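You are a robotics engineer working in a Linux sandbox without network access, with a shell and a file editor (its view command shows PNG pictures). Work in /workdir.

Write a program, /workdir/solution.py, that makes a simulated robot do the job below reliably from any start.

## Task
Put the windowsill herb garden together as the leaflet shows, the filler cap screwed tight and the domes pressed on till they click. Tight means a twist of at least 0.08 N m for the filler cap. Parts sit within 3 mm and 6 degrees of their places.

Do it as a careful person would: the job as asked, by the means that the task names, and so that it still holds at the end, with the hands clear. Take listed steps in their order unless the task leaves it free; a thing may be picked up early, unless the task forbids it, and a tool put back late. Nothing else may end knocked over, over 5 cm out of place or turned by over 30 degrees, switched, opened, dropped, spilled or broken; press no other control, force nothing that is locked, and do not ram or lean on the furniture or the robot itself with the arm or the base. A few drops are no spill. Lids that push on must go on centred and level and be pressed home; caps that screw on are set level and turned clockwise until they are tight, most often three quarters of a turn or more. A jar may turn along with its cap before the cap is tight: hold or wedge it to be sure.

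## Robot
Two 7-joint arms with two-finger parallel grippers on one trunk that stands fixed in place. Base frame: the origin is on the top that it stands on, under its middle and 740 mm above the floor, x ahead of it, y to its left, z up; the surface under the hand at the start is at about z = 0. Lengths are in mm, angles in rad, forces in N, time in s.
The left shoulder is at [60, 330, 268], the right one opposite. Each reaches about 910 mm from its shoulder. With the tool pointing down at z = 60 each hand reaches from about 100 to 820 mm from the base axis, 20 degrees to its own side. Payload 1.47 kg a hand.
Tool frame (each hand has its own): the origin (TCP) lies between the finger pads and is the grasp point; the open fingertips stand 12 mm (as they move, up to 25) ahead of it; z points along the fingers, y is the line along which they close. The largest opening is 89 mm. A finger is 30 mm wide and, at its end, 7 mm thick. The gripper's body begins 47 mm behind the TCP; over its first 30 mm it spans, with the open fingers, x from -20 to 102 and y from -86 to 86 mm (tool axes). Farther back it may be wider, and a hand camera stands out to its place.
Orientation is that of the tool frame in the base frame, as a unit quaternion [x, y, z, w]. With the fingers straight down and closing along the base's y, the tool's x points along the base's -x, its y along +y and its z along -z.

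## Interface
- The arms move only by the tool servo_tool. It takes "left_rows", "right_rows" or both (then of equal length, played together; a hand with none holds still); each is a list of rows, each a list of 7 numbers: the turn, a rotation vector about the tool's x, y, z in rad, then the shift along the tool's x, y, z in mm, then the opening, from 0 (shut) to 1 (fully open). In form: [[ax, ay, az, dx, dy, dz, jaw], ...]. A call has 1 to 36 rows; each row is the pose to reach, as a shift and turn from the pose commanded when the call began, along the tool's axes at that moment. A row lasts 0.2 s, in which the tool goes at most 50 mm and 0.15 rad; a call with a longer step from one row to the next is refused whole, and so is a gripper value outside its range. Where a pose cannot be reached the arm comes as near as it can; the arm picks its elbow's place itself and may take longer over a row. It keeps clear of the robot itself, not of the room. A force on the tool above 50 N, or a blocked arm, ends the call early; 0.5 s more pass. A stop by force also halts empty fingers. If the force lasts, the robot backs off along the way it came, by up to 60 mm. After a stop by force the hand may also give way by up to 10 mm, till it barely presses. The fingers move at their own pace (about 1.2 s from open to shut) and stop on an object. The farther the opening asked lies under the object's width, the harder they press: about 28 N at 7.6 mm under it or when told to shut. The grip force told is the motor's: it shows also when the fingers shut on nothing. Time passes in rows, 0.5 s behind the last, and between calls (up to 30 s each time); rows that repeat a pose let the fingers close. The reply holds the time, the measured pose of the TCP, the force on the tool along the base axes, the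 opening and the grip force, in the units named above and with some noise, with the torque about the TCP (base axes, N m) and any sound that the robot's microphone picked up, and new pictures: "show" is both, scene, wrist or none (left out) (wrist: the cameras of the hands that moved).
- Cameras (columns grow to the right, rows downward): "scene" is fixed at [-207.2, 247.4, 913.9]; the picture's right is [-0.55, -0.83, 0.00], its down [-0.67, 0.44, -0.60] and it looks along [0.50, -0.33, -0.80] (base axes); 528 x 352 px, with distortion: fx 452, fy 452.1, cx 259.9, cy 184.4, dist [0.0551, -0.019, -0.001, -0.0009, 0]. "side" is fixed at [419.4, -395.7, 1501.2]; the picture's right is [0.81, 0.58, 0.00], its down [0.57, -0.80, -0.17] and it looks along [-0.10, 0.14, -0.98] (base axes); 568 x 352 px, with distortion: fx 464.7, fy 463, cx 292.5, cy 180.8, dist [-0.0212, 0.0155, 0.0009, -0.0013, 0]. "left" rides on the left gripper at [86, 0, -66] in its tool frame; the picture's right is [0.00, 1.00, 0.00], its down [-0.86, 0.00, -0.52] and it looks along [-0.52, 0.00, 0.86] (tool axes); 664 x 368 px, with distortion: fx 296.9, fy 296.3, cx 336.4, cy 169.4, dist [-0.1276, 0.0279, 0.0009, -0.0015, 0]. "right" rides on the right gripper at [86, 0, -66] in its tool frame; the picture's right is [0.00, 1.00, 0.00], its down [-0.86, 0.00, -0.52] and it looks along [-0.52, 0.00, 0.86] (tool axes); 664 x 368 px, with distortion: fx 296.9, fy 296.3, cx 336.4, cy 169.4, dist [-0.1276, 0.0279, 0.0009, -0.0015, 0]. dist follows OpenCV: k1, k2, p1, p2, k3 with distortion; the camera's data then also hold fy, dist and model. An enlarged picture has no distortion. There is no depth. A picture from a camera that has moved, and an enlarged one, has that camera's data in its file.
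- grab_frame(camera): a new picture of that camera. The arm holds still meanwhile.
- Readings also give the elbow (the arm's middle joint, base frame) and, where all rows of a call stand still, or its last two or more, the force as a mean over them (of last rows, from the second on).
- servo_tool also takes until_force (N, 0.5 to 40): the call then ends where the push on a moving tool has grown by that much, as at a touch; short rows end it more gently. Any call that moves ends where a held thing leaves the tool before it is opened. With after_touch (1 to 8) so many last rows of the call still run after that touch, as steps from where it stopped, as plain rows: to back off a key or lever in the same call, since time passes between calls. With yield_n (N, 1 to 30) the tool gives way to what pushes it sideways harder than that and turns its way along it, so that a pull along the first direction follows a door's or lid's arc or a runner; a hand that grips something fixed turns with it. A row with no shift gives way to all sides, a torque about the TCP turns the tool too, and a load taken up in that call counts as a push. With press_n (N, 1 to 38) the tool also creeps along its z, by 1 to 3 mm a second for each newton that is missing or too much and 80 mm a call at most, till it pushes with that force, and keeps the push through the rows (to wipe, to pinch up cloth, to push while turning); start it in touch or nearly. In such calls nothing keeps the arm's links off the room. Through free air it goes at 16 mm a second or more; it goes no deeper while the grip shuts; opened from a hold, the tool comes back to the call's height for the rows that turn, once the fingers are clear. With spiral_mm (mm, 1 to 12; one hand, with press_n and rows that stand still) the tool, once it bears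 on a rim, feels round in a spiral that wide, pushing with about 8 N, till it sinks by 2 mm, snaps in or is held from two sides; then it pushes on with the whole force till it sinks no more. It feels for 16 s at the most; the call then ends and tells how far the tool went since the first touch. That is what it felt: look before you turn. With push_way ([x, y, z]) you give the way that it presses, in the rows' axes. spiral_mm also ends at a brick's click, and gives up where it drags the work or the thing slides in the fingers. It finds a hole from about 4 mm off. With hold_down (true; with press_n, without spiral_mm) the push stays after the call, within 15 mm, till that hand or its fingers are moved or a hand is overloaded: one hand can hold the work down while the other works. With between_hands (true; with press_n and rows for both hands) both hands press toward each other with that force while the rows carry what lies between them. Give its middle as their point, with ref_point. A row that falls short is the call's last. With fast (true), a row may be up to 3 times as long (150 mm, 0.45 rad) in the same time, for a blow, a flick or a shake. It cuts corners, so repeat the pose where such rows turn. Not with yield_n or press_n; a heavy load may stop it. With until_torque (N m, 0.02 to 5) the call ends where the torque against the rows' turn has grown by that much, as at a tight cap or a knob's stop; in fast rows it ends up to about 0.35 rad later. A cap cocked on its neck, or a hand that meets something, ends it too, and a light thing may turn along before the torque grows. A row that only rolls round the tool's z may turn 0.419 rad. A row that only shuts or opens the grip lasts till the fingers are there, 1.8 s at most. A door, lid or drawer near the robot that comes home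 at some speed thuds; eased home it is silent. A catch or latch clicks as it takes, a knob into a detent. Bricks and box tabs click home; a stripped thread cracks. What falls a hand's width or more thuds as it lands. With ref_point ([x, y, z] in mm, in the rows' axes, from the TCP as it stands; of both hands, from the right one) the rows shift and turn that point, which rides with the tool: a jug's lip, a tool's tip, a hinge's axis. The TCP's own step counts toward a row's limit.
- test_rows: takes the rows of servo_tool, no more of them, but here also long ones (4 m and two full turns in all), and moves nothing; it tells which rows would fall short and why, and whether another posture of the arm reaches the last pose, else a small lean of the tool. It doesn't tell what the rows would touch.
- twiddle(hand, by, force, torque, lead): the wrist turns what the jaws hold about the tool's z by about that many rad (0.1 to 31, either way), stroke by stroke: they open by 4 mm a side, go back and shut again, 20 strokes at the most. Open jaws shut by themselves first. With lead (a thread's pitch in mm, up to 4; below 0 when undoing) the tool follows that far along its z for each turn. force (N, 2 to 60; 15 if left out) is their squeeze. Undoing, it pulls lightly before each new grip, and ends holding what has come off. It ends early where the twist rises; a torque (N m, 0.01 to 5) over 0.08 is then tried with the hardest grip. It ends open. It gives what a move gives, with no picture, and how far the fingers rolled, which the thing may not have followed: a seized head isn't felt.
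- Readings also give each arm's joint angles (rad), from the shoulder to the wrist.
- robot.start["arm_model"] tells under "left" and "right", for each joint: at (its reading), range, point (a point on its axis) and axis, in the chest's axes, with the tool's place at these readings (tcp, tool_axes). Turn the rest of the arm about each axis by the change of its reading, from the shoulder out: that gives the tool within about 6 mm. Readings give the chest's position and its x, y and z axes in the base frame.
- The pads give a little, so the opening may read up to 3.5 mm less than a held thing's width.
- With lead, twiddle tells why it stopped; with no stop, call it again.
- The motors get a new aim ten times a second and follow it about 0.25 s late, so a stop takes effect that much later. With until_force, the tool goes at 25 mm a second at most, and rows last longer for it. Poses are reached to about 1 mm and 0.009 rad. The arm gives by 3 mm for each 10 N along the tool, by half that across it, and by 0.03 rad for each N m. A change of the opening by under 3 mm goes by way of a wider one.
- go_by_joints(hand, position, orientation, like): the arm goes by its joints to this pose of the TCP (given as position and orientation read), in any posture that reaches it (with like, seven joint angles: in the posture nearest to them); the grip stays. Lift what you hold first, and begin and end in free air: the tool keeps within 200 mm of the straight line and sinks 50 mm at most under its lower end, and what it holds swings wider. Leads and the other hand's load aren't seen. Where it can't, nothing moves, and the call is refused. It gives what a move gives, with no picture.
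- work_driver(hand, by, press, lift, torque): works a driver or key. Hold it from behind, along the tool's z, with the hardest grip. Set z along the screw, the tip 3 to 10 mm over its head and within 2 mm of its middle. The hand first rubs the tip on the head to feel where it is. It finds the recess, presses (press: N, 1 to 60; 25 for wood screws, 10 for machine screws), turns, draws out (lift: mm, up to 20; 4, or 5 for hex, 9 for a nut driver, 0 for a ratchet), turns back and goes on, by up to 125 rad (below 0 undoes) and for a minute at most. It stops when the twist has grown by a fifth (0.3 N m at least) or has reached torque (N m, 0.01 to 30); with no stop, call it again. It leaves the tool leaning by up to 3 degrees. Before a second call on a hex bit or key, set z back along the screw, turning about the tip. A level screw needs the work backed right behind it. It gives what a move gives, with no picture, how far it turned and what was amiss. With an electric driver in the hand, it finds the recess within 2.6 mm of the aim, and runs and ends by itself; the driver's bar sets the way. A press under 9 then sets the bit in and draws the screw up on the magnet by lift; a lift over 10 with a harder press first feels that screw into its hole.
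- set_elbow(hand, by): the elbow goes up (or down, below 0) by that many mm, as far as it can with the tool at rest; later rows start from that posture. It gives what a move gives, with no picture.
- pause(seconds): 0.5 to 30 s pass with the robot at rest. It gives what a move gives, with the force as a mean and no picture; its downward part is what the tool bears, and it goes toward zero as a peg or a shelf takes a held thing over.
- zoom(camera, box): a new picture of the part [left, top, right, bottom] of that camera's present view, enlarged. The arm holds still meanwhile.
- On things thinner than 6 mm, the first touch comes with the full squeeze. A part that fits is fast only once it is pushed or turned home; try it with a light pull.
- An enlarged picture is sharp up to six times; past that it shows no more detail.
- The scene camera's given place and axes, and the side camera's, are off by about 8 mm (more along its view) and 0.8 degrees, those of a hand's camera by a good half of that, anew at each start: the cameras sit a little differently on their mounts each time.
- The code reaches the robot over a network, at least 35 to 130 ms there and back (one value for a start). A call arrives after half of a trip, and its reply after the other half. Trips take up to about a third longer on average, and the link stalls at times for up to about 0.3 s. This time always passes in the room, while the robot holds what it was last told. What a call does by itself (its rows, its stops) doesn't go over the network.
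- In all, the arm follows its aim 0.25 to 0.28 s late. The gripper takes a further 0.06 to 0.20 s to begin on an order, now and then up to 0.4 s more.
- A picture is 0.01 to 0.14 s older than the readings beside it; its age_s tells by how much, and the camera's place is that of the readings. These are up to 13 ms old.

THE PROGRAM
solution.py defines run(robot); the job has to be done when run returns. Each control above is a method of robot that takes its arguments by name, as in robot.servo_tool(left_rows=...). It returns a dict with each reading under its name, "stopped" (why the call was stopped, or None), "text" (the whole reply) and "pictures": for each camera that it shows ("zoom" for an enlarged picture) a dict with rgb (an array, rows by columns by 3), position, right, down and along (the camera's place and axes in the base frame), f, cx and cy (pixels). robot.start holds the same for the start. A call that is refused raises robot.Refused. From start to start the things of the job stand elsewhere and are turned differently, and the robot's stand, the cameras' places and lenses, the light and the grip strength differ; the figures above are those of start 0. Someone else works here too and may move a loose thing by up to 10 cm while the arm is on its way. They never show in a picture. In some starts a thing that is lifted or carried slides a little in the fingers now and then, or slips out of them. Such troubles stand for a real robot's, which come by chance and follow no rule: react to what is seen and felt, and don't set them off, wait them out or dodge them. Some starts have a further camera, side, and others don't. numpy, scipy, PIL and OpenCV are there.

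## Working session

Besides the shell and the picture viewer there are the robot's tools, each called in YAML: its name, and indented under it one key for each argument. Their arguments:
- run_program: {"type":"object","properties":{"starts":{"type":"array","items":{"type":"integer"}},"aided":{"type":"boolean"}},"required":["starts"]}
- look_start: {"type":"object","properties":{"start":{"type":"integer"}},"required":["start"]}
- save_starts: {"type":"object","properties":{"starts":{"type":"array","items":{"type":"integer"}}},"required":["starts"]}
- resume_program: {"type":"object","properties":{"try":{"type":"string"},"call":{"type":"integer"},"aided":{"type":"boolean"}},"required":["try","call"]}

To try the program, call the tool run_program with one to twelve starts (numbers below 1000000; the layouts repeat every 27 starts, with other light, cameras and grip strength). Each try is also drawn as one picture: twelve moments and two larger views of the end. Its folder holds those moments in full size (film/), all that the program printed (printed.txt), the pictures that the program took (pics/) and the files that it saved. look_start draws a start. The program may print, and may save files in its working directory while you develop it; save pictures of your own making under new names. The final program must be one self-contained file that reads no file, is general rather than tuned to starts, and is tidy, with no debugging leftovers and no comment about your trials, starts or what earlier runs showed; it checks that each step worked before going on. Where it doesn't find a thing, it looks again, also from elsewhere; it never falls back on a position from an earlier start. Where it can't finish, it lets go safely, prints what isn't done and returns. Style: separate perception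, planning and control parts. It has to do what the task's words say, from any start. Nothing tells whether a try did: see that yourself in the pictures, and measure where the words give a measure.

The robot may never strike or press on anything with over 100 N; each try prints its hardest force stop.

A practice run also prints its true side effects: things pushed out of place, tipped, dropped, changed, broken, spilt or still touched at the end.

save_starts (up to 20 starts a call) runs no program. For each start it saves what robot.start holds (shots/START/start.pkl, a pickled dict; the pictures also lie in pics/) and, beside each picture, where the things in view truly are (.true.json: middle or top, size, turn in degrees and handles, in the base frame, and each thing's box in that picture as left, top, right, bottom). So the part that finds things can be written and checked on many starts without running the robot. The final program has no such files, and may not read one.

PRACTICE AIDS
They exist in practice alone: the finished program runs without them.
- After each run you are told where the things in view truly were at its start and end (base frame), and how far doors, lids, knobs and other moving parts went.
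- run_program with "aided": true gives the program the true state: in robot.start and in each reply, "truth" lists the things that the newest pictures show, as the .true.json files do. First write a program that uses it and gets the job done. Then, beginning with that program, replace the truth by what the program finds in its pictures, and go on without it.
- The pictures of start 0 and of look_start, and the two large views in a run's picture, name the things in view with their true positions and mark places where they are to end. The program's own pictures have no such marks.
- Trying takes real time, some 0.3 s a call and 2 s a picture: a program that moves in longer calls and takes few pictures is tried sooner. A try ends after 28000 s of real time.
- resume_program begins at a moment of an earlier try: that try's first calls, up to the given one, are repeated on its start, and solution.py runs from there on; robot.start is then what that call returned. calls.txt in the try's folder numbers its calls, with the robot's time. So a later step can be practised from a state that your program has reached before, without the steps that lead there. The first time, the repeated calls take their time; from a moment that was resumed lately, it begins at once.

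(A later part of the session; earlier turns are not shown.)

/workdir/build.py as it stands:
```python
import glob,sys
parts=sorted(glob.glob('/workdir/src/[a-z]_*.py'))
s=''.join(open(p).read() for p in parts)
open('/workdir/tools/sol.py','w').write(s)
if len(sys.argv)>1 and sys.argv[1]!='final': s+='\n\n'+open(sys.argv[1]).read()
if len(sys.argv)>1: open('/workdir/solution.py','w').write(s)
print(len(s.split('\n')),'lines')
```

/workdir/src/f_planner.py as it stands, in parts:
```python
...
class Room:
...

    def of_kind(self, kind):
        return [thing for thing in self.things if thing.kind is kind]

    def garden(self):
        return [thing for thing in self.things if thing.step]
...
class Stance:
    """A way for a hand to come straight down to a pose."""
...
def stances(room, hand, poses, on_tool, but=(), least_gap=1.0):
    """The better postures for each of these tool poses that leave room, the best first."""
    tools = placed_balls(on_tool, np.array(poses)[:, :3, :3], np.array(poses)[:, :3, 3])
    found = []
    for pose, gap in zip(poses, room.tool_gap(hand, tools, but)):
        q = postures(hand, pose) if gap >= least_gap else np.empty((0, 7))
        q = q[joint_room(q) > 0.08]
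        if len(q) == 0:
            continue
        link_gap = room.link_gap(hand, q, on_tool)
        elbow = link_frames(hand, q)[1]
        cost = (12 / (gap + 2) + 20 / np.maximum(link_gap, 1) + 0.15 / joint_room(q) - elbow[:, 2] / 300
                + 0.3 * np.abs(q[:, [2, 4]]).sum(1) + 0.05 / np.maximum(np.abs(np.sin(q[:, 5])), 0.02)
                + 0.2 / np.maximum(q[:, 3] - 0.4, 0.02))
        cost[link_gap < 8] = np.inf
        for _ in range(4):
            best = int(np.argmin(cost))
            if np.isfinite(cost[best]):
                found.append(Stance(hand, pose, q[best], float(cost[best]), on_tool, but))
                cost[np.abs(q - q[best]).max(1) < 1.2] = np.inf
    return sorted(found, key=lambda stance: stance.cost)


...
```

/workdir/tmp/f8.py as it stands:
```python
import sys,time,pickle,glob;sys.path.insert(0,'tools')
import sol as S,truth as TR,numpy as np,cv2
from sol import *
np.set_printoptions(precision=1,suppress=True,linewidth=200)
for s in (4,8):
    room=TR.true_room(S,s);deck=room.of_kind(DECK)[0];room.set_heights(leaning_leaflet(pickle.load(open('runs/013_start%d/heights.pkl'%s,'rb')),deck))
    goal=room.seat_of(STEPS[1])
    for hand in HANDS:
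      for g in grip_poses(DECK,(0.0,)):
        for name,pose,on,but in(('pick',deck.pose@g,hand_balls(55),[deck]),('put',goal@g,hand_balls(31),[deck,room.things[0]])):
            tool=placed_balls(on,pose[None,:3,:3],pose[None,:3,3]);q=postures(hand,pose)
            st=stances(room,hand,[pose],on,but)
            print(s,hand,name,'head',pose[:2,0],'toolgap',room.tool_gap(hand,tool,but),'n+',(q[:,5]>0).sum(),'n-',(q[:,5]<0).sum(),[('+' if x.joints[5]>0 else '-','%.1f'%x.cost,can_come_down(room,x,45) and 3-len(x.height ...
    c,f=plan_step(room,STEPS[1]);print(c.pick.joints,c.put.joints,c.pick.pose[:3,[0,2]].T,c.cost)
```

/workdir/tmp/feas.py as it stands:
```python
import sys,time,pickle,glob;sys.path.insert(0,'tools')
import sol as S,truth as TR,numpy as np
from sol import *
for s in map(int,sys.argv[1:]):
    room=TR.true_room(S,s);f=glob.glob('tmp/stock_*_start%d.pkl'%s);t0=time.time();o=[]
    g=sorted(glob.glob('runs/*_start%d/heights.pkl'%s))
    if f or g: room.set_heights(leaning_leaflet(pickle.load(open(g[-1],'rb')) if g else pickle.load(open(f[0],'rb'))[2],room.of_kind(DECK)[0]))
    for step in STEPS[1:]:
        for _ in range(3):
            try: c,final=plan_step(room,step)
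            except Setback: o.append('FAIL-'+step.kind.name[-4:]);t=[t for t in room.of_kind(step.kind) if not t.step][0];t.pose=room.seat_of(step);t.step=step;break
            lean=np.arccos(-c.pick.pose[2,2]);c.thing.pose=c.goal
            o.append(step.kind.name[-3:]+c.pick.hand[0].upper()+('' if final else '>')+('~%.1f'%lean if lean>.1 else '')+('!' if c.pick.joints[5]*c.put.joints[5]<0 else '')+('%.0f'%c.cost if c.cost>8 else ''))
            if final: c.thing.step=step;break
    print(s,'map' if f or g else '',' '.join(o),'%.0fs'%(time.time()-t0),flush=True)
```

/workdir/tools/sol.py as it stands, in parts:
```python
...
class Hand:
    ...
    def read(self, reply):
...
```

```bash
cd /workdir && python3 - <<'E'
p='src/f_planner.py';s=open(p).read()
old=s[s.index("        cost[link_gap < 8] = np.inf"):s.index("    return sorted(found, key=lambda stance: stance.cost)")]
new='''        for wrist in (q[:, 5] > 0, q[:, 5] < 0):
            left = np.flatnonzero(wrist & (link_gap >= 8))
            for _ in range(3):
                if len(left):
                    best = left[np.argmin(cost[left])]
                    found.append(Stance(hand, pose, q[best], float(cost[best]), on_tool, but))
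                    left = left[np.abs(q[left] - q[best]).max(1) >= 1.2]
'''
s=s.replace(old,new)
s=s.replace('''    def of_kind(self, kind):
        return [thing for thing in self.things if thing.kind is kind]

''','')
open(p,'w').write(s)
E
cat >> build.py <<'E'
open('/workdir/tools/sol.py','a').write('\nRoom.of_kind=lambda self,kind:[t for t in self.things if t.kind is kind]\n')
E
python3 build.py tmp/dev.py; python3 tmp/f8.py | grep -A2 'right p'| cut -c1-200
(python3 tmp/feas.py 0 1 2 3 4 5 6 7 8 9 > tmp/o1.txt & python3 tmp/feas.py 10 11 12 13 14 15 16 17 18 19 > tmp/o2.txt; wait); cat tmp/o1.txt tmp/o2.txt
```

```text
1885 lines
4 right pick head [ 1.  -0.1] toolgap [-12.] n+ 53 n- 56 []
4 right put head [1. 0.] toolgap [71.9] n+ 50 n- 76 [('-', '0.2', 1), ('-', '0.3', 1), ('-', '0.4', 1), ('+', '0.7', 1), ('+', '0.8', 1), ('+', '1.1', 1)]
4 right pick head [-1.   0.1] toolgap [15.7] n+ 47 n- 56 [('+', '0.1', 3), ('+', '0.3', 1), ('+', '0.4', 1), ('-', '1.3', 1), ('-', '1.4', 1), ('-', '1.5', 1)]
4 right put head [-1. -0.] toolgap [60.9] n+ 46 n- 80 [('-', '0.3', 1), ('-', '0.3', 1), ('-', '0.4', 1), ('+', '0.8', 1), ('+', '0.8', 1), ('+', '1.1', 1)]
[ 1.9 -0.5 -2.   2.5 -0.8  0.6 -2.5] [ 0.7 -1.  -1.   3.  -0.9  1.  -2.5] [[-1.   0.1  0. ]
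 [ 0.   0.  -1. ]] 2.174736920527557
--
8 right pick head [1. 0.] toolgap [-12.] n+ 56 n- 61 []
8 right put head [ 1. -0.] toolgap [75.9] n+ 20 n- 78 [('-', '0.3', 1), ('-', '0.7', 1), ('-', '0.8', 1)]
8 right pick head [-1. -0.] toolgap [11.5] n+ 49 n- 63 [('+', '0.4', 1), ('+', '0.5', 1), ('+', '0.5', 1), ('-', '1.2', 1), ('-', '1.3', 1), ('-', '1.4', 1)]
8 right put head [-1.  0.] toolgap [26.2] n+ 20 n- 82 [('-', '0.6', 3), ('-', '1.0', 3), ('-', '1.1', 3)]
[ 2.3 -0.9 -1.9  2.3  2.  -0.9  1.1] [ 1.4 -0.4 -0.9  2.8  2.6 -0.7  0.9] [[-1. -0.  0.]
 [ 0.  0. -1.]] 2.901776828239454
0 map eckR capR ugeR ketL ketR ketR lugR lugL lugR omeL omeR omeR ostR barR 13s
1 map eckL capL ugeL ketR ketL ketL lugL lugL lugL omeL omeL omeL ostR barL 10s
2 map eckL capR ugeR ketR ketL ketR lugR lugL lugL omeR omeL omeL ostR barR 12s
3 map eckL capR ugeR ketR ketL ketR>~0.4 ketL lugR lugL lugR omeR omeL omeL ostR barR 12s
4 map eckR capR ugeR ketR ketL ketL lugR lugL lugL>~0.4 lugL omeR omeL omeL ostR barR 14s
5 map eckL capL>~0.4 capL ugeR ketL ketL ketL lugL lugR lugL omeL omeR omeR ostR barR 14s
6 map eckL capR ugeR ketL ketL ketL lugL lugL lugR omeL omeL omeR ostR barR 12s
7 map eckL capR>~0.4 capR ugeR ketL ketR ketR lugL lugR lugL omeL omeL omeL>~0.4 omeL ostR barR 14s
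8 map eckR capR ugeR ketR ketR ketR lugR lugR lugR omeR omeR omeL ostR barR 10s
9 map eckL capR ugeL ketL ketL ketL> ketL lugL lugL lugL omeL omeL omeL ostR barR 12s
10 map eckR capR ugeR ketR ketR ketR lugR lugR lugR omeR omeR omeR>~0.4 omeR ostR barR 12s
11  eckL capR>~0.4 capR ugeR ketR ketR ketR>~0.4 ketL lugL lugL lugR omeL omeL omeL ostR barR 15s
12 map eckR capR ugeR ketL ketL ketL lugL lugL lugL omeL omeL omeL ostL barR 10s
13  eckL capR ugeL ketL ketR ketL lugL lugR lugR omeL omeL omeR>~0.4 omeR ostR barR 17s
14  eckR capL ugeR ketL ketL ketL>~0.4 ketL lugL lugL lugL omeL omeL omeL ostR barR 12s
15  eckL capR>~0.4 capL ugeR ketL ketL ketR lugL lugL lugR omeL omeL omeL ostR barR 15s
16  eckL capL ugeR ketL ketL ketR>~0.4 ketL lugL lugR lugR omeL omeL omeL ostR barR 14s
17 map eckR capR ugeR ketR ketR ketR lugR lugR lugR omeR omeR omeR ostR barR 10s
18 map eckL capR ugeR ketL ketL ketR lugL lugL lugL omeL omeL omeL ostR~0.4 barR~0.4 15s
19  eckL capL ugeL ketL ketL ketL lugL lugL lugR omeL omeL omeR ostR barR 11s
```

run_program:
  starts: [1,3,4,6,7,8,9,10,11,13]
  aided: true

```text
start 1: the program ran to its end; ended at 626 s after 409 calls; force stops 0; side effects: none; picture: runs/014_start1/film.png
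truly, at the start (base frame, mm): garden tank middle [311.0, 152.0, 30.0], turned 93.0 degrees; garden deck middle [450.0, 104.0, 10.0], turned -89.0 degrees; plant basket middle [172.0, 96.0, 25.0], turned 56.0 degrees; seedling plug middle [453.0, 311.0, 33.0], turned -12.0 degrees; plant basket middle [303.0, 366.0, 25.0], turned -85.0 degrees; seedling plug middle [103.0, 458.0, 33.0], turned 35.0 degrees; plant basket middle [392.0, 611.0, 25.0], turned -11.0 degrees; seedling plug middle [283.0, 481.0, 33.0], turned -147.0 degrees; water gauge middle [224.0, -109.0, 46.0], turned -112.0 degrees; lamp post middle [289.0, -136.0, 90.0], turned -112.0 degrees; lamp bar middle [288.0, -295.0, 13.0], turned 155.0 degrees; filler cap middle [118.0, 24.0, 8.0], turned 83.0 degrees; dome middle [380.0, 363.0, 18.0], turned 179.0 degrees; dome middle [483.0, 471.0, 18.0], turned 25.0 degrees; dome middle [235.0, 557.0, 18.0], turned -107.0 degrees; garden leaflet middle [616.0, 114.0, 133.0], turned -89.0 degrees
truly, at the end (base frame, mm): garden tank middle [311.0, 152.0, 30.0], turned 93.0 degrees; garden deck middle [325.0, 152.0, 62.0], turned 93.0 degrees; plant basket middle [325.0, 167.0, 51.0], turned 75.0 degrees; seedling plug middle [325.0, 167.0, 62.0], turned -54.0 degrees; plant basket middle [331.0, 44.0, 51.0], turned -52.0 degrees; seedling plug middle [332.0, 44.0, 62.0], turned 38.0 degrees; plant basket middle [329.0, 106.0, 51.0], turned -22.0 degrees; seedling plug middle [328.0, 105.0, 62.0], turned -173.0 degrees; water gauge middle [322.0, 214.0, 55.0], turned -34.0 degrees; lamp post middle [262.0, 149.0, 110.0], turned -87.0 degrees; lamp bar middle [299.0, 151.0, 184.0], turned 93.0 degrees; filler cap middle [319.0, 267.0, 68.0], turned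 -16.0 degrees; dome middle [329.0, 106.0, 88.0], turned -162.0 degrees; dome middle [325.0, 167.0, 88.0], turned -31.0 degrees; dome middle [331.0, 44.0, 88.0], turned 136.0 degrees; door panel middle [268.0, 730.0, 72.0], turned -90.0 degrees
The herb garden is put together. [408]

start 3: the program did not end by itself; ended at 17698 s after 14557 calls; force stops 0; side effects: hg cap is still touched; picture: runs/014_start3/film.png
truly, at the start (base frame, mm): garden tank middle [216.0, -207.0, 30.0], turned -90.0 degrees; garden deck middle [354.0, -159.0, 10.0], turned -91.0 degrees; plant basket middle [139.0, 68.0, 25.0], turned 98.0 degrees; seedling plug middle [196.0, 4.0, 33.0], turned 4.0 degrees; plant basket middle [164.0, 187.0, 25.0], turned -125.0 degrees; seedling plug middle [243.0, 90.0, 33.0], turned -141.0 degrees; plant basket middle [58.0, 230.0, 25.0], turned 48.0 degrees; seedling plug middle [257.0, 2.0, 33.0], turned -54.0 degrees; water gauge middle [289.0, -426.0, 46.0], turned -79.0 degrees; lamp post middle [357.0, -412.0, 90.0], turned -79.0 degrees; lamp bar middle [225.0, -568.0, 13.0], turned 172.0 degrees; filler cap middle [93.0, -180.0, 8.0], turned 50.0 degrees; dome middle [362.0, 84.0, 18.0], turned 178.0 degrees; dome middle [76.0, -93.0, 18.0], turned 65.0 degrees; dome middle [327.0, 250.0, 18.0], turned 9.0 degrees; garden leaflet middle [516.0, -157.0, 133.0], turned -91.0 degrees
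truly, at the end (base frame, mm): garden tank middle [216.0, -207.0, 30.0], turned -90.0 degrees; garden deck middle [202.0, -207.0, 62.0], turned -90.0 degrees; plant basket middle [139.0, 68.0, 25.0], turned 98.0 degrees; seedling plug middle [196.0, 4.0, 33.0], turned 4.0 degrees; plant basket middle [164.0, 187.0, 25.0], turned -125.0 degrees; seedling plug middle [243.0, 90.0, 33.0], turned -141.0 degrees; plant basket middle [58.0, 230.0, 25.0], turned 48.0 degrees; seedling plug middle [257.0, 2.0, 33.0], turned -54.0 degrees; water gauge middle [289.0, -426.0, 46.0], turned -79.0 degrees; lamp post middle [357.0, -412.0, 90.0], turned -79.0 degrees; lamp bar middle [225.0, -568.0, 13.0], turned 172.0 degrees; filler cap middle [203.0, -322.0, 72.0], turned -93.0 degrees; dome middle [362.0, 84.0, 18.0], turned 178.0 degrees; dome middle [76.0, -93.0, 18.0], turned 65.0 degrees; dome middle [327.0, 250.0, 18.0], turned 9.0 degrees; post holder middle [323.0, -419.0, 17.0], turned -79.0 degrees

start 4: the program ran to its end; ended at 986 s after 637 calls; force stops 0; side effects: none; picture: runs/014_start4/film.png
truly, at the start (base frame, mm): garden tank middle [293.0, -345.0, 30.0], turned -88.0 degrees; garden deck middle [456.0, -338.0, 10.0], turned -94.0 degrees; plant basket middle [194.0, -134.0, 25.0], turned -79.0 degrees; seedling plug middle [175.0, -302.0, 33.0], turned -134.0 degrees; plant basket middle [241.0, -38.0, 25.0], turned 157.0 degrees; seedling plug middle [504.0, 126.0, 33.0], turned 126.0 degrees; plant basket middle [337.0, 124.0, 25.0], turned 78.0 degrees; seedling plug middle [429.0, -132.0, 33.0], turned 81.0 degrees; water gauge middle [322.0, -558.0, 46.0], turned -99.0 degrees; lamp post middle [391.0,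 -569.0, 90.0], turned -99.0 degrees; lamp bar middle [263.0, -754.0, 13.0], turned 28.0 degrees; filler cap middle [177.0, -540.0, 8.0], turned 83.0 degrees; dome middle [235.0, 69.0, 18.0], turned -178.0 degrees; dome middle [461.0, 28.0, 18.0], turned 51.0 degrees; dome middle [436.0, -52.0, 18.0], turned 103.0 degrees; post holder middle [356.0, -563.0, 17.0], turned -99.0 degrees
truly, at the end (base frame, mm): garden tank middle [293.0, -345.0, 30.0], turned -88.0 degrees; garden deck middle [280.0, -345.0, 62.0], turned -88.0 degrees; plant basket middle [280.0, -299.0, 51.0], turned -91.0 degrees; seedling plug middle [277.0, -237.0, 62.0], turned -162.0 degrees; plant basket middle [282.0, -361.0, 51.0], turned 167.0 degrees; seedling plug middle [280.0, -299.0, 62.0], turned 101.0 degrees; plant basket middle [277.0, -237.0, 51.0], turned 94.0 degrees; seedling plug middle [282.0, -361.0, 62.0], turned 85.0 degrees; water gauge middle [282.0, -407.0, 55.0], turned -37.0 degrees; lamp post middle [391.0, -569.0, 90.0], turned -99.0 degrees; lamp bar middle [263.0, -754.0, 13.0], turned 28.0 degrees; filler cap middle [283.0, -460.0, 68.0], turned -78.0 degrees; dome middle [280.0, -299.0, 88.0], turned 153.0 degrees; dome middle [377.0, -216.0, 24.0], turned 54.0 degrees; dome middle [282.0, -361.0, 88.0], turned 110.0 degrees; end rail middle [255.0, 870.0, 83.0], turned -90.0 degrees
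Setback: the left arm finds no way to the plug. [276]
Setback: the dome isn't in the fingers. [399]
Setback: no dome can be brought to its seat. [443]
Setback: no dome can be brought to its seat. [490]
Setback: no dome can be brought to its seat. [537]
Setback: no dome can be brought to its seat. [584]
Setback: no dome can be brought to its seat. [631]
Giving up: the dome couldn't be put in. [631]
Not done: dome, lamp post, lamp bar. [632]

start 6: the program ran to its end; ended at 786 s after 488 calls; force stops 0; side effects: none; picture: runs/014_start6/film.png
truly, at the start (base frame, mm): garden tank middle [189.0, -167.0, 30.0], turned -179.0 degrees; garden deck middle [450.0, -80.0, 10.0], turned -91.0 degrees; plant basket middle [320.0, 232.0, 25.0], turned -23.0 degrees; seedling plug middle [400.0, 161.0, 33.0], turned 4.0 degrees; plant basket middle [172.0, 408.0, 25.0], turned 40.0 degrees; seedling plug middle [393.0, 247.0, 33.0], turned 144.0 degrees; plant basket middle [319.0, 373.0, 25.0], turned -38.0 degrees; seedling plug middle [188.0, 107.0, 33.0], turned 45.0 degrees; water gauge middle [379.0, -317.0, 46.0], turned -84.0 degrees; lamp post middle [448.0, -310.0, 90.0], turned -84.0 degrees; lamp bar middle [333.0, -455.0, 13.0], turned -174.0 degrees; filler cap middle [201.0, -349.0, 8.0], turned 44.0 degrees; dome middle [84.0, 106.0, 18.0], turned 55.0 degrees; dome middle [266.0, 131.0, 18.0], turned -5.0 degrees; dome middle [361.0, -13.0, 18.0], turned -92.0 degrees; garden leaflet middle [615.0, -88.0, 133.0], turned -88.0 degrees
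truly, at the end (base frame, mm): garden tank middle [189.0, -167.0, 30.0], turned -179.0 degrees; garden deck middle [190.0, -152.0, 62.0], turned -179.0 degrees; plant basket middle [174.0, -152.0, 51.0], turned -52.0 degrees; seedling plug middle [400.0, 161.0, 33.0], turned 4.0 degrees; plant basket middle [236.0, -152.0, 51.0], turned 26.0 degrees; seedling plug middle [393.0, 247.0, 33.0], turned 144.0 degrees; plant basket middle [405.0, 13.0, 23.0], turned 45.0 degrees; seedling plug middle [188.0, 107.0, 33.0], turned 45.0 degrees; water gauge middle [128.0, -153.0, 55.0], turned -53.0 degrees; lamp post middle [448.0, -310.0, 90.0], turned -84.0 degrees; lamp bar middle [333.0, -455.0, 13.0], turned -174.0 degrees; filler cap middle [75.0, -154.0, 68.0], turned -27.0 degrees; dome middle [84.0, 106.0, 18.0], turned 55.0 degrees; dome middle [266.0, 131.0, 18.0], turned -5.0 degrees; dome middle [359.0, -16.0, 18.0], turned -94.0 degrees; knob stile middle [206.0, 830.0, 20.0], turned -91.0 degrees
Setback: the basket isn't in the fingers. [166]
Setback: no basket can be brought to its seat. [288]
Setback: no basket can be brought to its seat. [326]
Setback: no basket can be brought to its seat. [364]
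Setback: no basket can be brought to its seat. [402]
Setback: no basket can be brought to its seat. [440]
Setback: no basket can be brought to its seat. [478]
Giving up: the basket couldn't be put in. [478]
Not done: basket, plug, plug, plug, dome, dome, dome, lamp post, lamp bar. [479]

start 7: the program ran to its end; ended at 881 s after 515 calls; force stops 0; side effects: none; picture: runs/014_start7/film.png
truly, at the start (base frame, mm): garden tank middle [305.0, -173.0, 30.0], turned -87.0 degrees; garden deck middle [454.0, -159.0, 10.0], turned -87.0 degrees; plant basket middle [140.0, -130.0, 25.0], turned -24.0 degrees; seedling plug middle [297.0, 88.0, 33.0], turned 34.0 degrees; plant basket middle [103.0, -40.0, 25.0], turned 166.0 degrees; seedling plug middle [192.0, -3.0, 33.0], turned 96.0 degrees; plant basket middle [112.0, 148.0, 25.0], turned -114.0 degrees; seedling plug middle [517.0, 95.0, 33.0], turned -90.0 degrees; water gauge middle [363.0, -381.0, 46.0], turned -108.0 degrees; lamp post middle [430.0, -403.0, 90.0], turned -108.0 degrees; lamp bar middle [418.0, -611.0, 13.0], turned 135.0 degrees; filler cap middle [156.0, -372.0, 8.0], turned -127.0 degrees; dome middle [161.0, -275.0, 18.0], turned -13.0 degrees; dome middle [384.0, 78.0, 18.0], turned -130.0 degrees; dome middle [401.0, 208.0, 18.0], turned 157.0 degrees; garden leaflet middle [624.0, -180.0, 133.0], turned -90.0 degrees
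truly, at the end (base frame, mm): garden tank middle [300.0, -171.0, 30.0], turned -88.0 degrees; garden deck middle [287.0, -172.0, 62.0], turned -88.0 degrees; plant basket middle [289.0, -189.0, 51.0], turned -21.0 degrees; seedling plug middle [289.0, -189.0, 62.0], turned -24.0 degrees; plant basket middle [286.0, -127.0, 51.0], turned 138.0 degrees; seedling plug middle [286.0, -128.0, 62.0], turned 48.0 degrees; plant basket middle [283.0, -65.0, 51.0], turned -171.0 degrees; seedling plug middle [284.0, -65.0, 62.0], turned -90.0 degrees; water gauge middle [289.0, -234.0, 55.0], turned -22.0 degrees; lamp post middle [430.0, -403.0, 90.0], turned -108.0 degrees; lamp bar middle [418.0, -611.0, 13.0], turned 135.0 degrees; filler cap middle [291.0, -287.0, 68.0], turned 76.0 degrees; dome middle [161.0, -275.0, 18.0], turned -13.0 degrees; dome middle [289.0, -189.0, 88.0], turned -153.0 degrees; dome middle [286.0, -127.0, 88.0], turned 129.0 degrees; knob stile middle [206.0, 730.0, 20.0], turned -91.0 degrees
Setback: the left arm finds no way to the dome. [360]
Setback: the left arm finds no way to the dome. [400]
Setback: the left arm finds no way to the dome. [417]
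Setback: the dome isn't in the fingers. [438]
Setback: the dome isn't in the fingers. [468]
Setback: the dome isn't in the fingers. [498]
Giving up: the dome couldn't be put in. [498]
Not done: dome, lamp post, lamp bar. [504]

start 8: the program ran to its end; ended at 702 s after 460 calls; force stops 0; side effects: none; picture: runs/014_start8/film.png
truly, at the start (base frame, mm): garden tank middle [249.0, -307.0, 30.0], turned -91.0 degrees; garden deck middle [401.0, -322.0, 10.0], turned -89.0 degrees; plant basket middle [189.0, 160.0, 25.0], turned 60.0 degrees; seedling plug middle [357.0, 135.0, 33.0], turned 126.0 degrees; plant basket middle [53.0, -111.0, 25.0], turned 143.0 degrees; seedling plug middle [218.0, -94.0, 33.0], turned -69.0 degrees; plant basket middle [191.0, 30.0, 25.0], turned -169.0 degrees; seedling plug middle [151.0, -101.0, 33.0], turned 75.0 degrees; water gauge middle [261.0, -530.0, 46.0], turned -105.0 degrees; lamp post middle [329.0, -548.0, 90.0], turned -105.0 degrees; lamp bar middle [308.0, -754.0, 13.0], turned -126.0 degrees; filler cap middle [134.0, -204.0, 8.0], turned 116.0 degrees; dome middle [431.0, 64.0, 18.0], turned -120.0 degrees; dome middle [299.0, 18.0, 18.0], turned -81.0 degrees; dome middle [405.0, -118.0, 18.0], turned 20.0 degrees; garden leaflet middle [574.0, -330.0, 133.0], turned -90.0 degrees
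truly, at the end (base frame, mm): garden tank middle [250.0, -306.0, 30.0], turned -91.0 degrees; garden deck middle [237.0, -305.0, 62.0], turned -91.0 degrees; plant basket middle [240.0, -198.0, 51.0], turned -76.0 degrees; seedling plug middle [239.0, -197.0, 62.0], turned 80.0 degrees; plant basket middle [239.0, -260.0, 51.0], turned 96.0 degrees; seedling plug middle [239.0, -260.0, 62.0], turned -135.0 degrees; plant basket middle [237.0, -321.0, 51.0], turned 129.0 degrees; seedling plug middle [238.0, -321.0, 62.0], turned -1.0 degrees; water gauge middle [236.0, -368.0, 55.0], turned -16.0 degrees; lamp post middle [299.0, -307.0, 110.0], turned -91.0 degrees; lamp bar middle [262.0, -306.0, 184.0], turned -91.0 degrees; filler cap middle [234.0, -420.0, 68.0], turned -153.0 degrees; dome middle [240.0, -198.0, 88.0], turned -138.0 degrees; dome middle [239.0, -260.0, 88.0], turned -72.0 degrees; dome middle [237.0, -321.0, 88.0], turned 109.0 degrees; knob stile middle [156.0, 580.0, 20.0], turned -91.0 degrees
Setback: the plug isn't where it was. [237]
The herb garden is put together. [454]

start 9: the program ran to its end; ended at 775 s after 505 calls; force stops 0; side effects: none; picture: runs/014_start9/film.png
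truly, at the start (base frame, mm): garden tank middle [131.0, -150.0, 30.0], turned -2.0 degrees; garden deck middle [413.0, -87.0, 10.0], turned -82.0 degrees; plant basket middle [256.0, 167.0, 25.0], turned -112.0 degrees; seedling plug middle [258.0, 392.0, 33.0], turned 58.0 degrees; plant basket middle [220.0, 277.0, 25.0], turned -105.0 degrees; seedling plug middle [345.0, 118.0, 33.0], turned 35.0 degrees; plant basket middle [247.0, 42.0, 25.0], turned -149.0 degrees; seedling plug middle [355.0, 203.0, 33.0], turned 118.0 degrees; water gauge middle [383.0, -291.0, 46.0], turned -86.0 degrees; lamp post middle [452.0, -286.0, 90.0], turned -86.0 degrees; lamp bar middle [310.0, -446.0, 13.0], turned 2.0 degrees; filler cap middle [247.0, -290.0, 8.0], turned 19.0 degrees; dome middle [311.0, 270.0, 18.0], turned 9.0 degrees; dome middle [463.0, 152.0, 18.0], turned -90.0 degrees; dome middle [591.0, 209.0, 18.0], turned 12.0 degrees; garden leaflet middle [624.0, -80.0, 133.0], turned -90.0 degrees
truly, at the end (base frame, mm): garden tank middle [131.0, -150.0, 30.0], turned -2.0 degrees; garden deck middle [130.0, -164.0, 62.0], turned -2.0 degrees; plant basket middle [83.0, -162.0, 51.0], turned 156.0 degrees; seedling plug middle [21.0, -162.0, 62.0], turned -33.0 degrees; plant basket middle [21.0, -162.0, 51.0], turned -137.0 degrees; seedling plug middle [145.0, -165.0, 62.0], turned -28.0 degrees; plant basket middle [146.0, -165.0, 51.0], turned -166.0 degrees; seedling plug middle [83.0, -163.0, 62.0], turned 54.0 degrees; water gauge middle [192.0, -166.0, 55.0], turned -87.0 degrees; lamp post middle [133.0, -102.0, 110.0], turned -2.0 degrees; lamp bar middle [131.0, -138.0, 184.0], turned -2.0 degrees; filler cap middle [245.0, -168.0,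 68.0], turned -162.0 degrees; dome middle [83.0, -162.0, 88.0], turned -144.0 degrees; dome middle [146.0, -165.0, 88.0], turned 179.0 degrees; dome middle [21.0, -162.0, 88.0], turned -50.0 degrees; knob stile middle [206.0, 830.0, 20.0], turned -91.0 degrees
Setback: the plug isn't where it was. [273]
The herb garden is put together. [505]

start 10: the program ran to its end; ended at 660 s after 421 calls; force stops 0; side effects: none; picture: runs/014_start10/film.png
truly, at the start (base frame, mm): garden tank middle [123.0, -607.0, 30.0], turned 0.0 degrees; garden deck middle [447.0, -472.0, 10.0], turned -88.0 degrees; plant basket middle [185.0, 0.0, 25.0], turned -89.0 degrees; seedling plug middle [298.0, -96.0, 33.0], turned -114.0 degrees; plant basket middle [291.0, -476.0, 25.0], turned 91.0 degrees; seedling plug middle [491.0, -27.0, 33.0], turned 152.0 degrees; plant basket middle [81.0, -127.0, 25.0], turned 96.0 degrees; seedling plug middle [285.0, -228.0, 33.0], turned 16.0 degrees; water gauge middle [346.0, -727.0, 46.0], turned -79.0 degrees; lamp post middle [415.0, -714.0, 90.0], turned -79.0 degrees; lamp bar middle [379.0, -827.0, 13.0], turned -180.0 degrees; filler cap middle [331.0, -595.0, 8.0], turned 5.0 degrees; dome middle [142.0, -487.0, 18.0], turned 13.0 degrees; dome middle [161.0, -405.0, 18.0], turned -30.0 degrees; dome middle [461.0, -226.0, 18.0], turned -84.0 degrees; door panel middle [362.0, 130.0, 72.0], turned -90.0 degrees
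truly, at the end (base frame, mm): garden tank middle [123.0, -607.0, 30.0], turned 0.0 degrees; garden deck middle [123.0, -621.0, 62.0], turned 0.0 degrees; plant basket middle [77.0, -622.0, 51.0], turned -179.0 degrees; seedling plug middle [139.0, -622.0, 62.0], turned 35.0 degrees; plant basket middle [139.0, -622.0, 51.0], turned 62.0 degrees; seedling plug middle [77.0, -621.0, 62.0], turned 46.0 degrees; plant basket middle [14.0, -622.0, 51.0], turned -27.0 degrees; seedling plug middle [15.0, -621.0, 62.0], turned 1.0 degrees; water gauge middle [185.0, -622.0, 55.0], turned -96.0 degrees; lamp post middle [124.0, -558.0, 110.0], turned -90.0 degrees; lamp bar middle [124.0, -595.0, 184.0], turned 0.0 degrees; filler cap middle [238.0, -622.0, 68.0], turned 173.0 degrees; dome middle [77.0, -622.0, 88.0], turned -32.0 degrees; dome middle [14.0, -622.0, 88.0], turned -165.0 degrees; dome middle [139.0, -622.0, 88.0], turned -115.0 degrees; end rail middle [255.0, 720.0, 83.0], turned -90.0 degrees
The herb garden is put together. [421]

start 11: the program ran to its end; ended at 924 s after 622 calls; force stops 0; side effects: none; picture: runs/014_start11/film.png
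truly, at the start (base frame, mm): garden tank middle [304.0, -180.0, 30.0], turned -90.0 degrees; garden deck middle [443.0, -142.0, 10.0], turned -85.0 degrees; plant basket middle [178.0, -195.0, 25.0], turned -6.0 degrees; seedling plug middle [48.0, 136.0, 33.0], turned -83.0 degrees; plant basket middle [246.0, 64.0, 25.0], turned -151.0 degrees; seedling plug middle [63.0, -106.0, 33.0], turned -12.0 degrees; plant basket middle [178.0, 278.0, 25.0], turned 18.0 degrees; seedling plug middle [130.0, -62.0, 33.0], turned 112.0 degrees; water gauge middle [396.0, -405.0, 46.0], turned -105.0 degrees; lamp post middle [464.0, -423.0, 90.0], turned -105.0 degrees; lamp bar middle [207.0, -516.0, 13.0], turned 11.0 degrees; filler cap middle [173.0, -280.0, 8.0], turned 56.0 degrees; dome middle [338.0, 290.0, 18.0], turned 137.0 degrees; dome middle [427.0, 51.0, 18.0], turned -88.0 degrees; dome middle [435.0, 131.0, 18.0], turned 93.0 degrees; garden leaflet middle [619.0, -134.0, 133.0], turned -91.0 degrees
truly, at the end (base frame, mm): garden tank middle [302.0, -181.0, 30.0], turned -91.0 degrees; garden deck middle [288.0, -181.0, 62.0], turned -91.0 degrees; plant basket middle [288.0, -136.0, 51.0], turned -83.0 degrees; seedling plug middle [291.0, -72.0, 62.0], turned -114.0 degrees; plant basket middle [289.0, -198.0, 51.0], turned -151.0 degrees; seedling plug middle [288.0, -136.0, 62.0], turned -29.0 degrees; plant basket middle [291.0, -72.0, 51.0], turned -27.0 degrees; seedling plug middle [289.0, -198.0, 62.0], turned 156.0 degrees; water gauge middle [288.0, -243.0, 55.0], turned -29.0 degrees; lamp post middle [351.0, -181.0, 110.0], turned -91.0 degrees; lamp bar middle [314.0, -180.0, 184.0], turned -91.0 degrees; filler cap middle [287.0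, -296.0, 68.0], turned -92.0 degrees; dome middle [291.0, -72.0, 88.0], turned 122.0 degrees; dome middle [288.0, -136.0, 88.0], turned -119.0 degrees; dome middle [289.0, -198.0, 88.0], turned 93.0 degrees; knob stile middle [206.0, 730.0, 20.0], turned -91.0 degrees
Setback: the left arm finds no way to the filler cap. [71]
Setback: the left arm finds no way to the filler cap. [84]
Setback: the right arm finds no way to the basket. [257]
Setback: the right arm finds no way to the basket. [269]
Setback: the right arm finds no way to the basket. [290]
The herb garden is put together. [591]

start 13: the program ran to its end; ended at 760 s after 517 calls; force stops 0; side effects: none; picture: runs/014_start13/film.png
truly, at the start (base frame, mm): garden tank middle [307.0, -90.0, 30.0], turned -91.0 degrees; garden deck middle [455.0, -236.0, 10.0], turned -89.0 degrees; plant basket middle [171.0, -137.0, 25.0], turned 179.0 degrees; seedling plug middle [196.0, -276.0, 33.0], turned 28.0 degrees; plant basket middle [192.0, -65.0, 25.0], turned 90.0 degrees; seedling plug middle [410.0, -14.0, 33.0], turned -168.0 degrees; plant basket middle [123.0, 142.0, 25.0], turned -178.0 degrees; seedling plug middle [436.0, 63.0, 33.0], turned 178.0 degrees; water gauge middle [269.0, -317.0, 46.0], turned -91.0 degrees; lamp post middle [339.0, -318.0, 90.0], turned -91.0 degrees; lamp bar middle [339.0, -596.0, 13.0], turned 131.0 degrees; filler cap middle [310.0, -421.0, 8.0], turned 151.0 degrees; dome middle [362.0, 141.0, 18.0], turned 108.0 degrees; dome middle [318.0, 290.0, 18.0], turned 124.0 degrees; dome middle [84.0, 236.0, 18.0], turned 77.0 degrees; post holder middle [304.0, -318.0, 17.0], turned -91.0 degrees
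truly, at the end (base frame, mm): garden tank middle [307.0, -90.0, 30.0], turned -91.0 degrees; garden deck middle [294.0, -89.0, 62.0], turned -91.0 degrees; plant basket middle [296.0, -44.0, 51.0], turned -150.0 degrees; seedling plug middle [295.0, 21.0, 62.0], turned -64.0 degrees; plant basket middle [295.0, 20.0, 51.0], turned 161.0 degrees; seedling plug middle [295.0, -44.0, 62.0], turned -169.0 degrees; plant basket middle [293.0, -105.0, 51.0], turned 135.0 degrees; seedling plug middle [293.0, -105.0, 62.0], turned 176.0 degrees; water gauge middle [292.0, -151.0, 55.0], turned -173.0 degrees; lamp post middle [356.0, -91.0, 110.0], turned -91.0 degrees; lamp bar middle [319.0, -89.0, 184.0], turned -91.0 degrees; filler cap middle [291.0, -204.0, 68.0], turned 62.0 degrees; dome middle [293.0, -105.0, 88.0], turned 107.0 degrees; dome middle [296.0, -44.0, 88.0], turned 108.0 degrees; dome middle [295.0, 20.0, 88.0], turned 126.0 degrees; knob stile middle [206.0, 730.0, 20.0], turned -91.0 degrees
Setback: the left arm finds no way to the water gauge. [135]
Setback: the dome isn't in the fingers. [401]
The herb garden is put together. [512]
```

```bash
cd /workdir; du -sh runs/014_start3; grep -m1 -A22 'twidd' runs/014_start3/trace.txt | cut -c1-250; grep -m1 -B8 'twidd' runs/014_start3/trace.txt | cut -c1-250
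```

```text
95M	runs/014_start3
88 twidd r 146.1 [202.2, -322.3, 91.8] F [0.3, -0.1, 0.2] T [0.03, -0.01, -0.04] gap 57.4  {'by': 1.5, 'force': 20, 'torque': 0.15, 'lead': 3.0} ['fingers rolled: 1.501', 'strokes: 2']
89 servo r 146.9 [202.2, -322.3, 91.8] F [0.5, -0.5, 0.1] T [0.0, 0.0, -0.02] gap 57.4 rows1 [0.0, 0.0, 0.0, 0.0, 0.0, 0.0, 0.65]  
90 servo r 147.6 [202.2, -322.3, 91.8] F [0.2, 0.2, 0.1] T [0.01, -0.02, 0.0] gap 57.4 rows15 [-0.0, 0.0, -1.9, -0.43, 0.4, 1.26, 0.65]  ["right hand out of reach, approached as far as the arm can: row 1 (row 1: the arm would meet the robot's body; s
91 twidd r 184.2 [202.6, -322.2, 90.3] F [-0.1, -1.2, -0.1] T [-0.04, 0.03, 0.05] gap 38.9  {'by': 1.9, 'force': 20, 'torque': 0.15, 'lead': 3.0} ['fingers rolled: 0.052', 'strokes: 3', 'stopped: the arm has no room for the strokes']
92 servo r 185.4 [202.6, -322.2, 90.3] F [0.4, 0.3, -0.3] T [0.04, -0.02, 0.0] gap 57.9 rows1 [0.0, 0.0, 0.0, 0.0, 0.0, 0.0, 0.65]  
93 servo r 187.0 [202.8, -321.4, 90.3] F [-0.3, 0.5, 0.2] T [0.01, -0.01, 0.03] gap 57.9 rows19 [0.01, -0.01, -2.52, 0.23, 0.77, -0.24, 0.65]  ["right hand out of reach, approached as far as the arm can: row 5 (row 5: the arm would meet the robot's b
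94 servo r 187.8 [202.8, -321.4, 90.4] F [0.0, -0.4, 0.0] T [0.0, -0.02, -0.02] gap 57.9 rows16 [0.01, -0.0, -1.99, 0.63, 0.76, -0.24, 0.65]  ["right hand out of reach, approached as far as the arm can: row 1 (row 1: the arm would meet the robot's bo
95 servo r 188.6 [202.8, -321.4, 90.4] F [0.0, 0.6, -0.5] T [0.01, 0.03, 0.02] gap 57.9 rows16 [0.01, -0.0, -1.99, 0.63, 0.76, -0.14, 0.65]  ["right hand out of reach, approached as far as the arm can: row 1 (row 1: the arm would meet the robot's bod
96 servo r 189.4 [202.8, -321.4, 90.4] F [0.0, -0.2, 0.4] T [-0.01, 0.01, 0.03] gap 57.9 rows16 [0.01, -0.0, -1.99, 0.63, 0.76, -0.14, 0.65]  ["right hand out of reach, approached as far as the arm can: row 1 (row 1: the arm would meet the robot's bo
97 twidd r 220.3 [202.4, -321.0, 90.1] F [-0.1, 0.4, -0.3] T [0.01, 0.0, 0.03] gap 38.7  {'by': 1.9, 'force': 20, 'torque': 0.15, 'lead': 3.0} ['fingers rolled: 0.052', 'strokes: 3', 'stopped: the arm has no room for the strokes']
98 servo r 221.4 [202.4, -321.1, 90.0] F [-0.3, -0.1, 0.7] T [-0.05, 0.01, -0.01] gap 57.8 rows1 [0.0, 0.0, 0.0, 0.0, 0.0, 0.0, 0.65]  
99 servo r 222.8 [202.5, -322.3, 90.6] F [0.0, -0.7, 0.2] T [0.01, -0.01, 0.02] gap 57.8 rows18 [0.02, -0.01, -2.36, 0.87, -0.03, -0.53, 0.65]  ["right hand out of reach, approached as far as the arm can: row 4 (row 4: the arm would meet the robot's 
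100 servo r 223.6 [202.6, -322.3, 90.6] F [-0.2, 0.6, 0.2] T [-0.01, 0.02, 0.01] gap 57.8 rows16 [0.01, -0.01, -1.99, -0.32, 0.71, 0.05, 0.65]  ["right hand out of reach, approached as far as the arm can: row 1 (row 1: the arm would meet the robot's 
101 servo r 224.4 [202.6, -322.3, 90.6] F [0.5, -0.4, -0.5] T [0.02, 0.02, -0.02] gap 57.8 rows16 [0.01, -0.01, -1.99, -0.29, 0.81, 0.05, 0.65]  ["right hand out of reach, approached as far as the arm can: row 1 (row 1: the arm would meet the robot's
102 servo r 225.2 [202.6, -322.3, 90.6] F [0.5, -0.4, -0.9] T [0.0, 0.03, -0.01] gap 57.8 rows16 [0.01, -0.01, -1.99, -0.29, 0.81, 0.05, 0.65]  ["right hand out of reach, approached as far as the arm can: row 1 (row 1: the arm would meet the robot's 
103 twidd r 255.8 [202.8, -323.1, 89.6] F [0.4, 0.7, 0.0] T [-0.02, 0.0, -0.02] gap 38.6  {'by': 1.9, 'force': 20, 'torque': 0.15, 'lead': 3.0} ['fingers rolled: 0.052', 'strokes: 3', 'stopped: the arm has no room for the strokes']
104 servo r 257.0 [202.8, -323.1, 89.6] F [0.2, 0.0, -1.7] T [0.03, -0.01, 0.02] gap 58.0 rows1 [0.0, 0.0, 0.0, 0.0, 0.0, 0.0, 0.65]  
105 servo r 258.4 [202.7, -322.3, 90.3] F [-0.3, -1.2, -0.2] T [0.0, 0.02, -0.01] gap 58.0 rows19 [0.03, -0.01, -2.43, -0.37, 1.53, -0.95, 0.65]  ["right hand out of reach, approached as far as the arm can: row 4 (row 4: the arm would meet the robot'
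106 servo r 259.2 [202.8, -322.3, 90.3] F [-0.8, 0.0, 0.2] T [-0.04, 0.01, 0.01] gap 58.0 rows16 [0.02, -0.01, -1.99, -0.26, 0.9, -0.24, 0.65]  ["right hand out of reach, approached as far as the arm can: row 1 (row 1: the arm would meet the robot's 
107 servo r 260.0 [202.8, -322.3, 90.3] F [0.1, -0.3, -0.3] T [-0.03, 0.0, 0.02] gap 58.0 rows16 [0.02, -0.01, -1.99, -0.23, 1.0, -0.25, 0.65]  ["right hand out of reach, approached as far as the arm can: row 1 (row 1: the arm would meet the robot's 
108 servo r 260.8 [202.8, -322.3, 90.3] F [0.2, 0.1, 0.9] T [-0.02, -0.02, -0.04] gap 58.0 rows16 [0.02, -0.01, -1.99, -0.23, 1.0, -0.25, 0.65]  ["right hand out of reach, approached as far as the arm can: row 1 (row 1: the arm would meet the robot's
109 twidd r 291.7 [202.6, -321.9, 90.5] F [0.2, 0.1, 0.1] T [0.0, 0.0, -0.01] gap 38.8  {'by': 1.9, 'force': 20, 'torque': 0.15, 'lead': 3.0} ['fingers rolled: 0.052', 'strokes: 3', 'stopped: the arm has no room for the strokes']
110 servo r 292.9 [202.6, -321.9, 90.5] F [0.4, -0.1, 0.0] T [-0.03, 0.01, 0.01] gap 58.3 rows1 [0.0, 0.0, 0.0, 0.0, 0.0, 0.0, 0.65]  
82 pic right put_in filler cap
   > held d[ 0.1 -0.   0. ] p-0.1 filler cap 0.97/34 err [-0.5  0.6 -0.3] tilt 0.2/0
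   > base g0.81 deck 0.73/196 err [-0.1  0.3  0. ] tilt 0.0/0 yaw 0.0
83 servo r 134.0 [202.4, -320.6, 103.8] F [-0.2, -0.3, -0.1] T [0.01, -0.03, -0.02] gap 38.4 rows2 [0.0, -0.0, 0.0, 1.11, -1.06, 13.62, 0.0]  
84 servo r 135.0 [202.2, -322.1, 104.0] F [-0.2, 0.0, 0.2] T [-0.01, -0.06, -0.01] gap 38.4 rows2 [0.0, -0.0, 0.0, -0.33, 1.3, 0.31, 0.0]  
85 servo r 135.9 [201.8, -321.4, 102.9] F [-0.6, -0.9, -0.6] T [-0.03, -0.03, 0.01] gap 38.4 rows2 [-0.0, 0.01, -0.0, -0.52, -0.2, 0.51, 0.0]  
86 servo r 136.9 [202.3, -322.2, 104.0] F [-0.2, 0.3, 0.1] T [0.0, 0.01, 0.02] gap 38.4 rows2 [0.01, 0.0, 0.0, 0.05, 0.38, -0.58, 0.0]  
87 servo r 139.1 [201.9, -321.8, 92.3] F [0.2, -1.0, 0.9] T [-0.02, 0.02, 0.0] gap 38.4 rows11 [0.0, -0.0, 0.0, -0.79, -0.25, 19.51, 0.0] {'until_force': 3} ["stopped in row 8 (right hand): the force on the tool changed by as much as was asked; the c
88 twidd r 146.1 [202.2, -322.3, 91.8] F [0.3, -0.1, 0.2] T [0.03, -0.01, -0.04] gap 57.4  {'by': 1.5, 'force': 20, 'torque': 0.15, 'lead': 3.0} ['fingers rolled: 1.501', 'strokes: 2']
```

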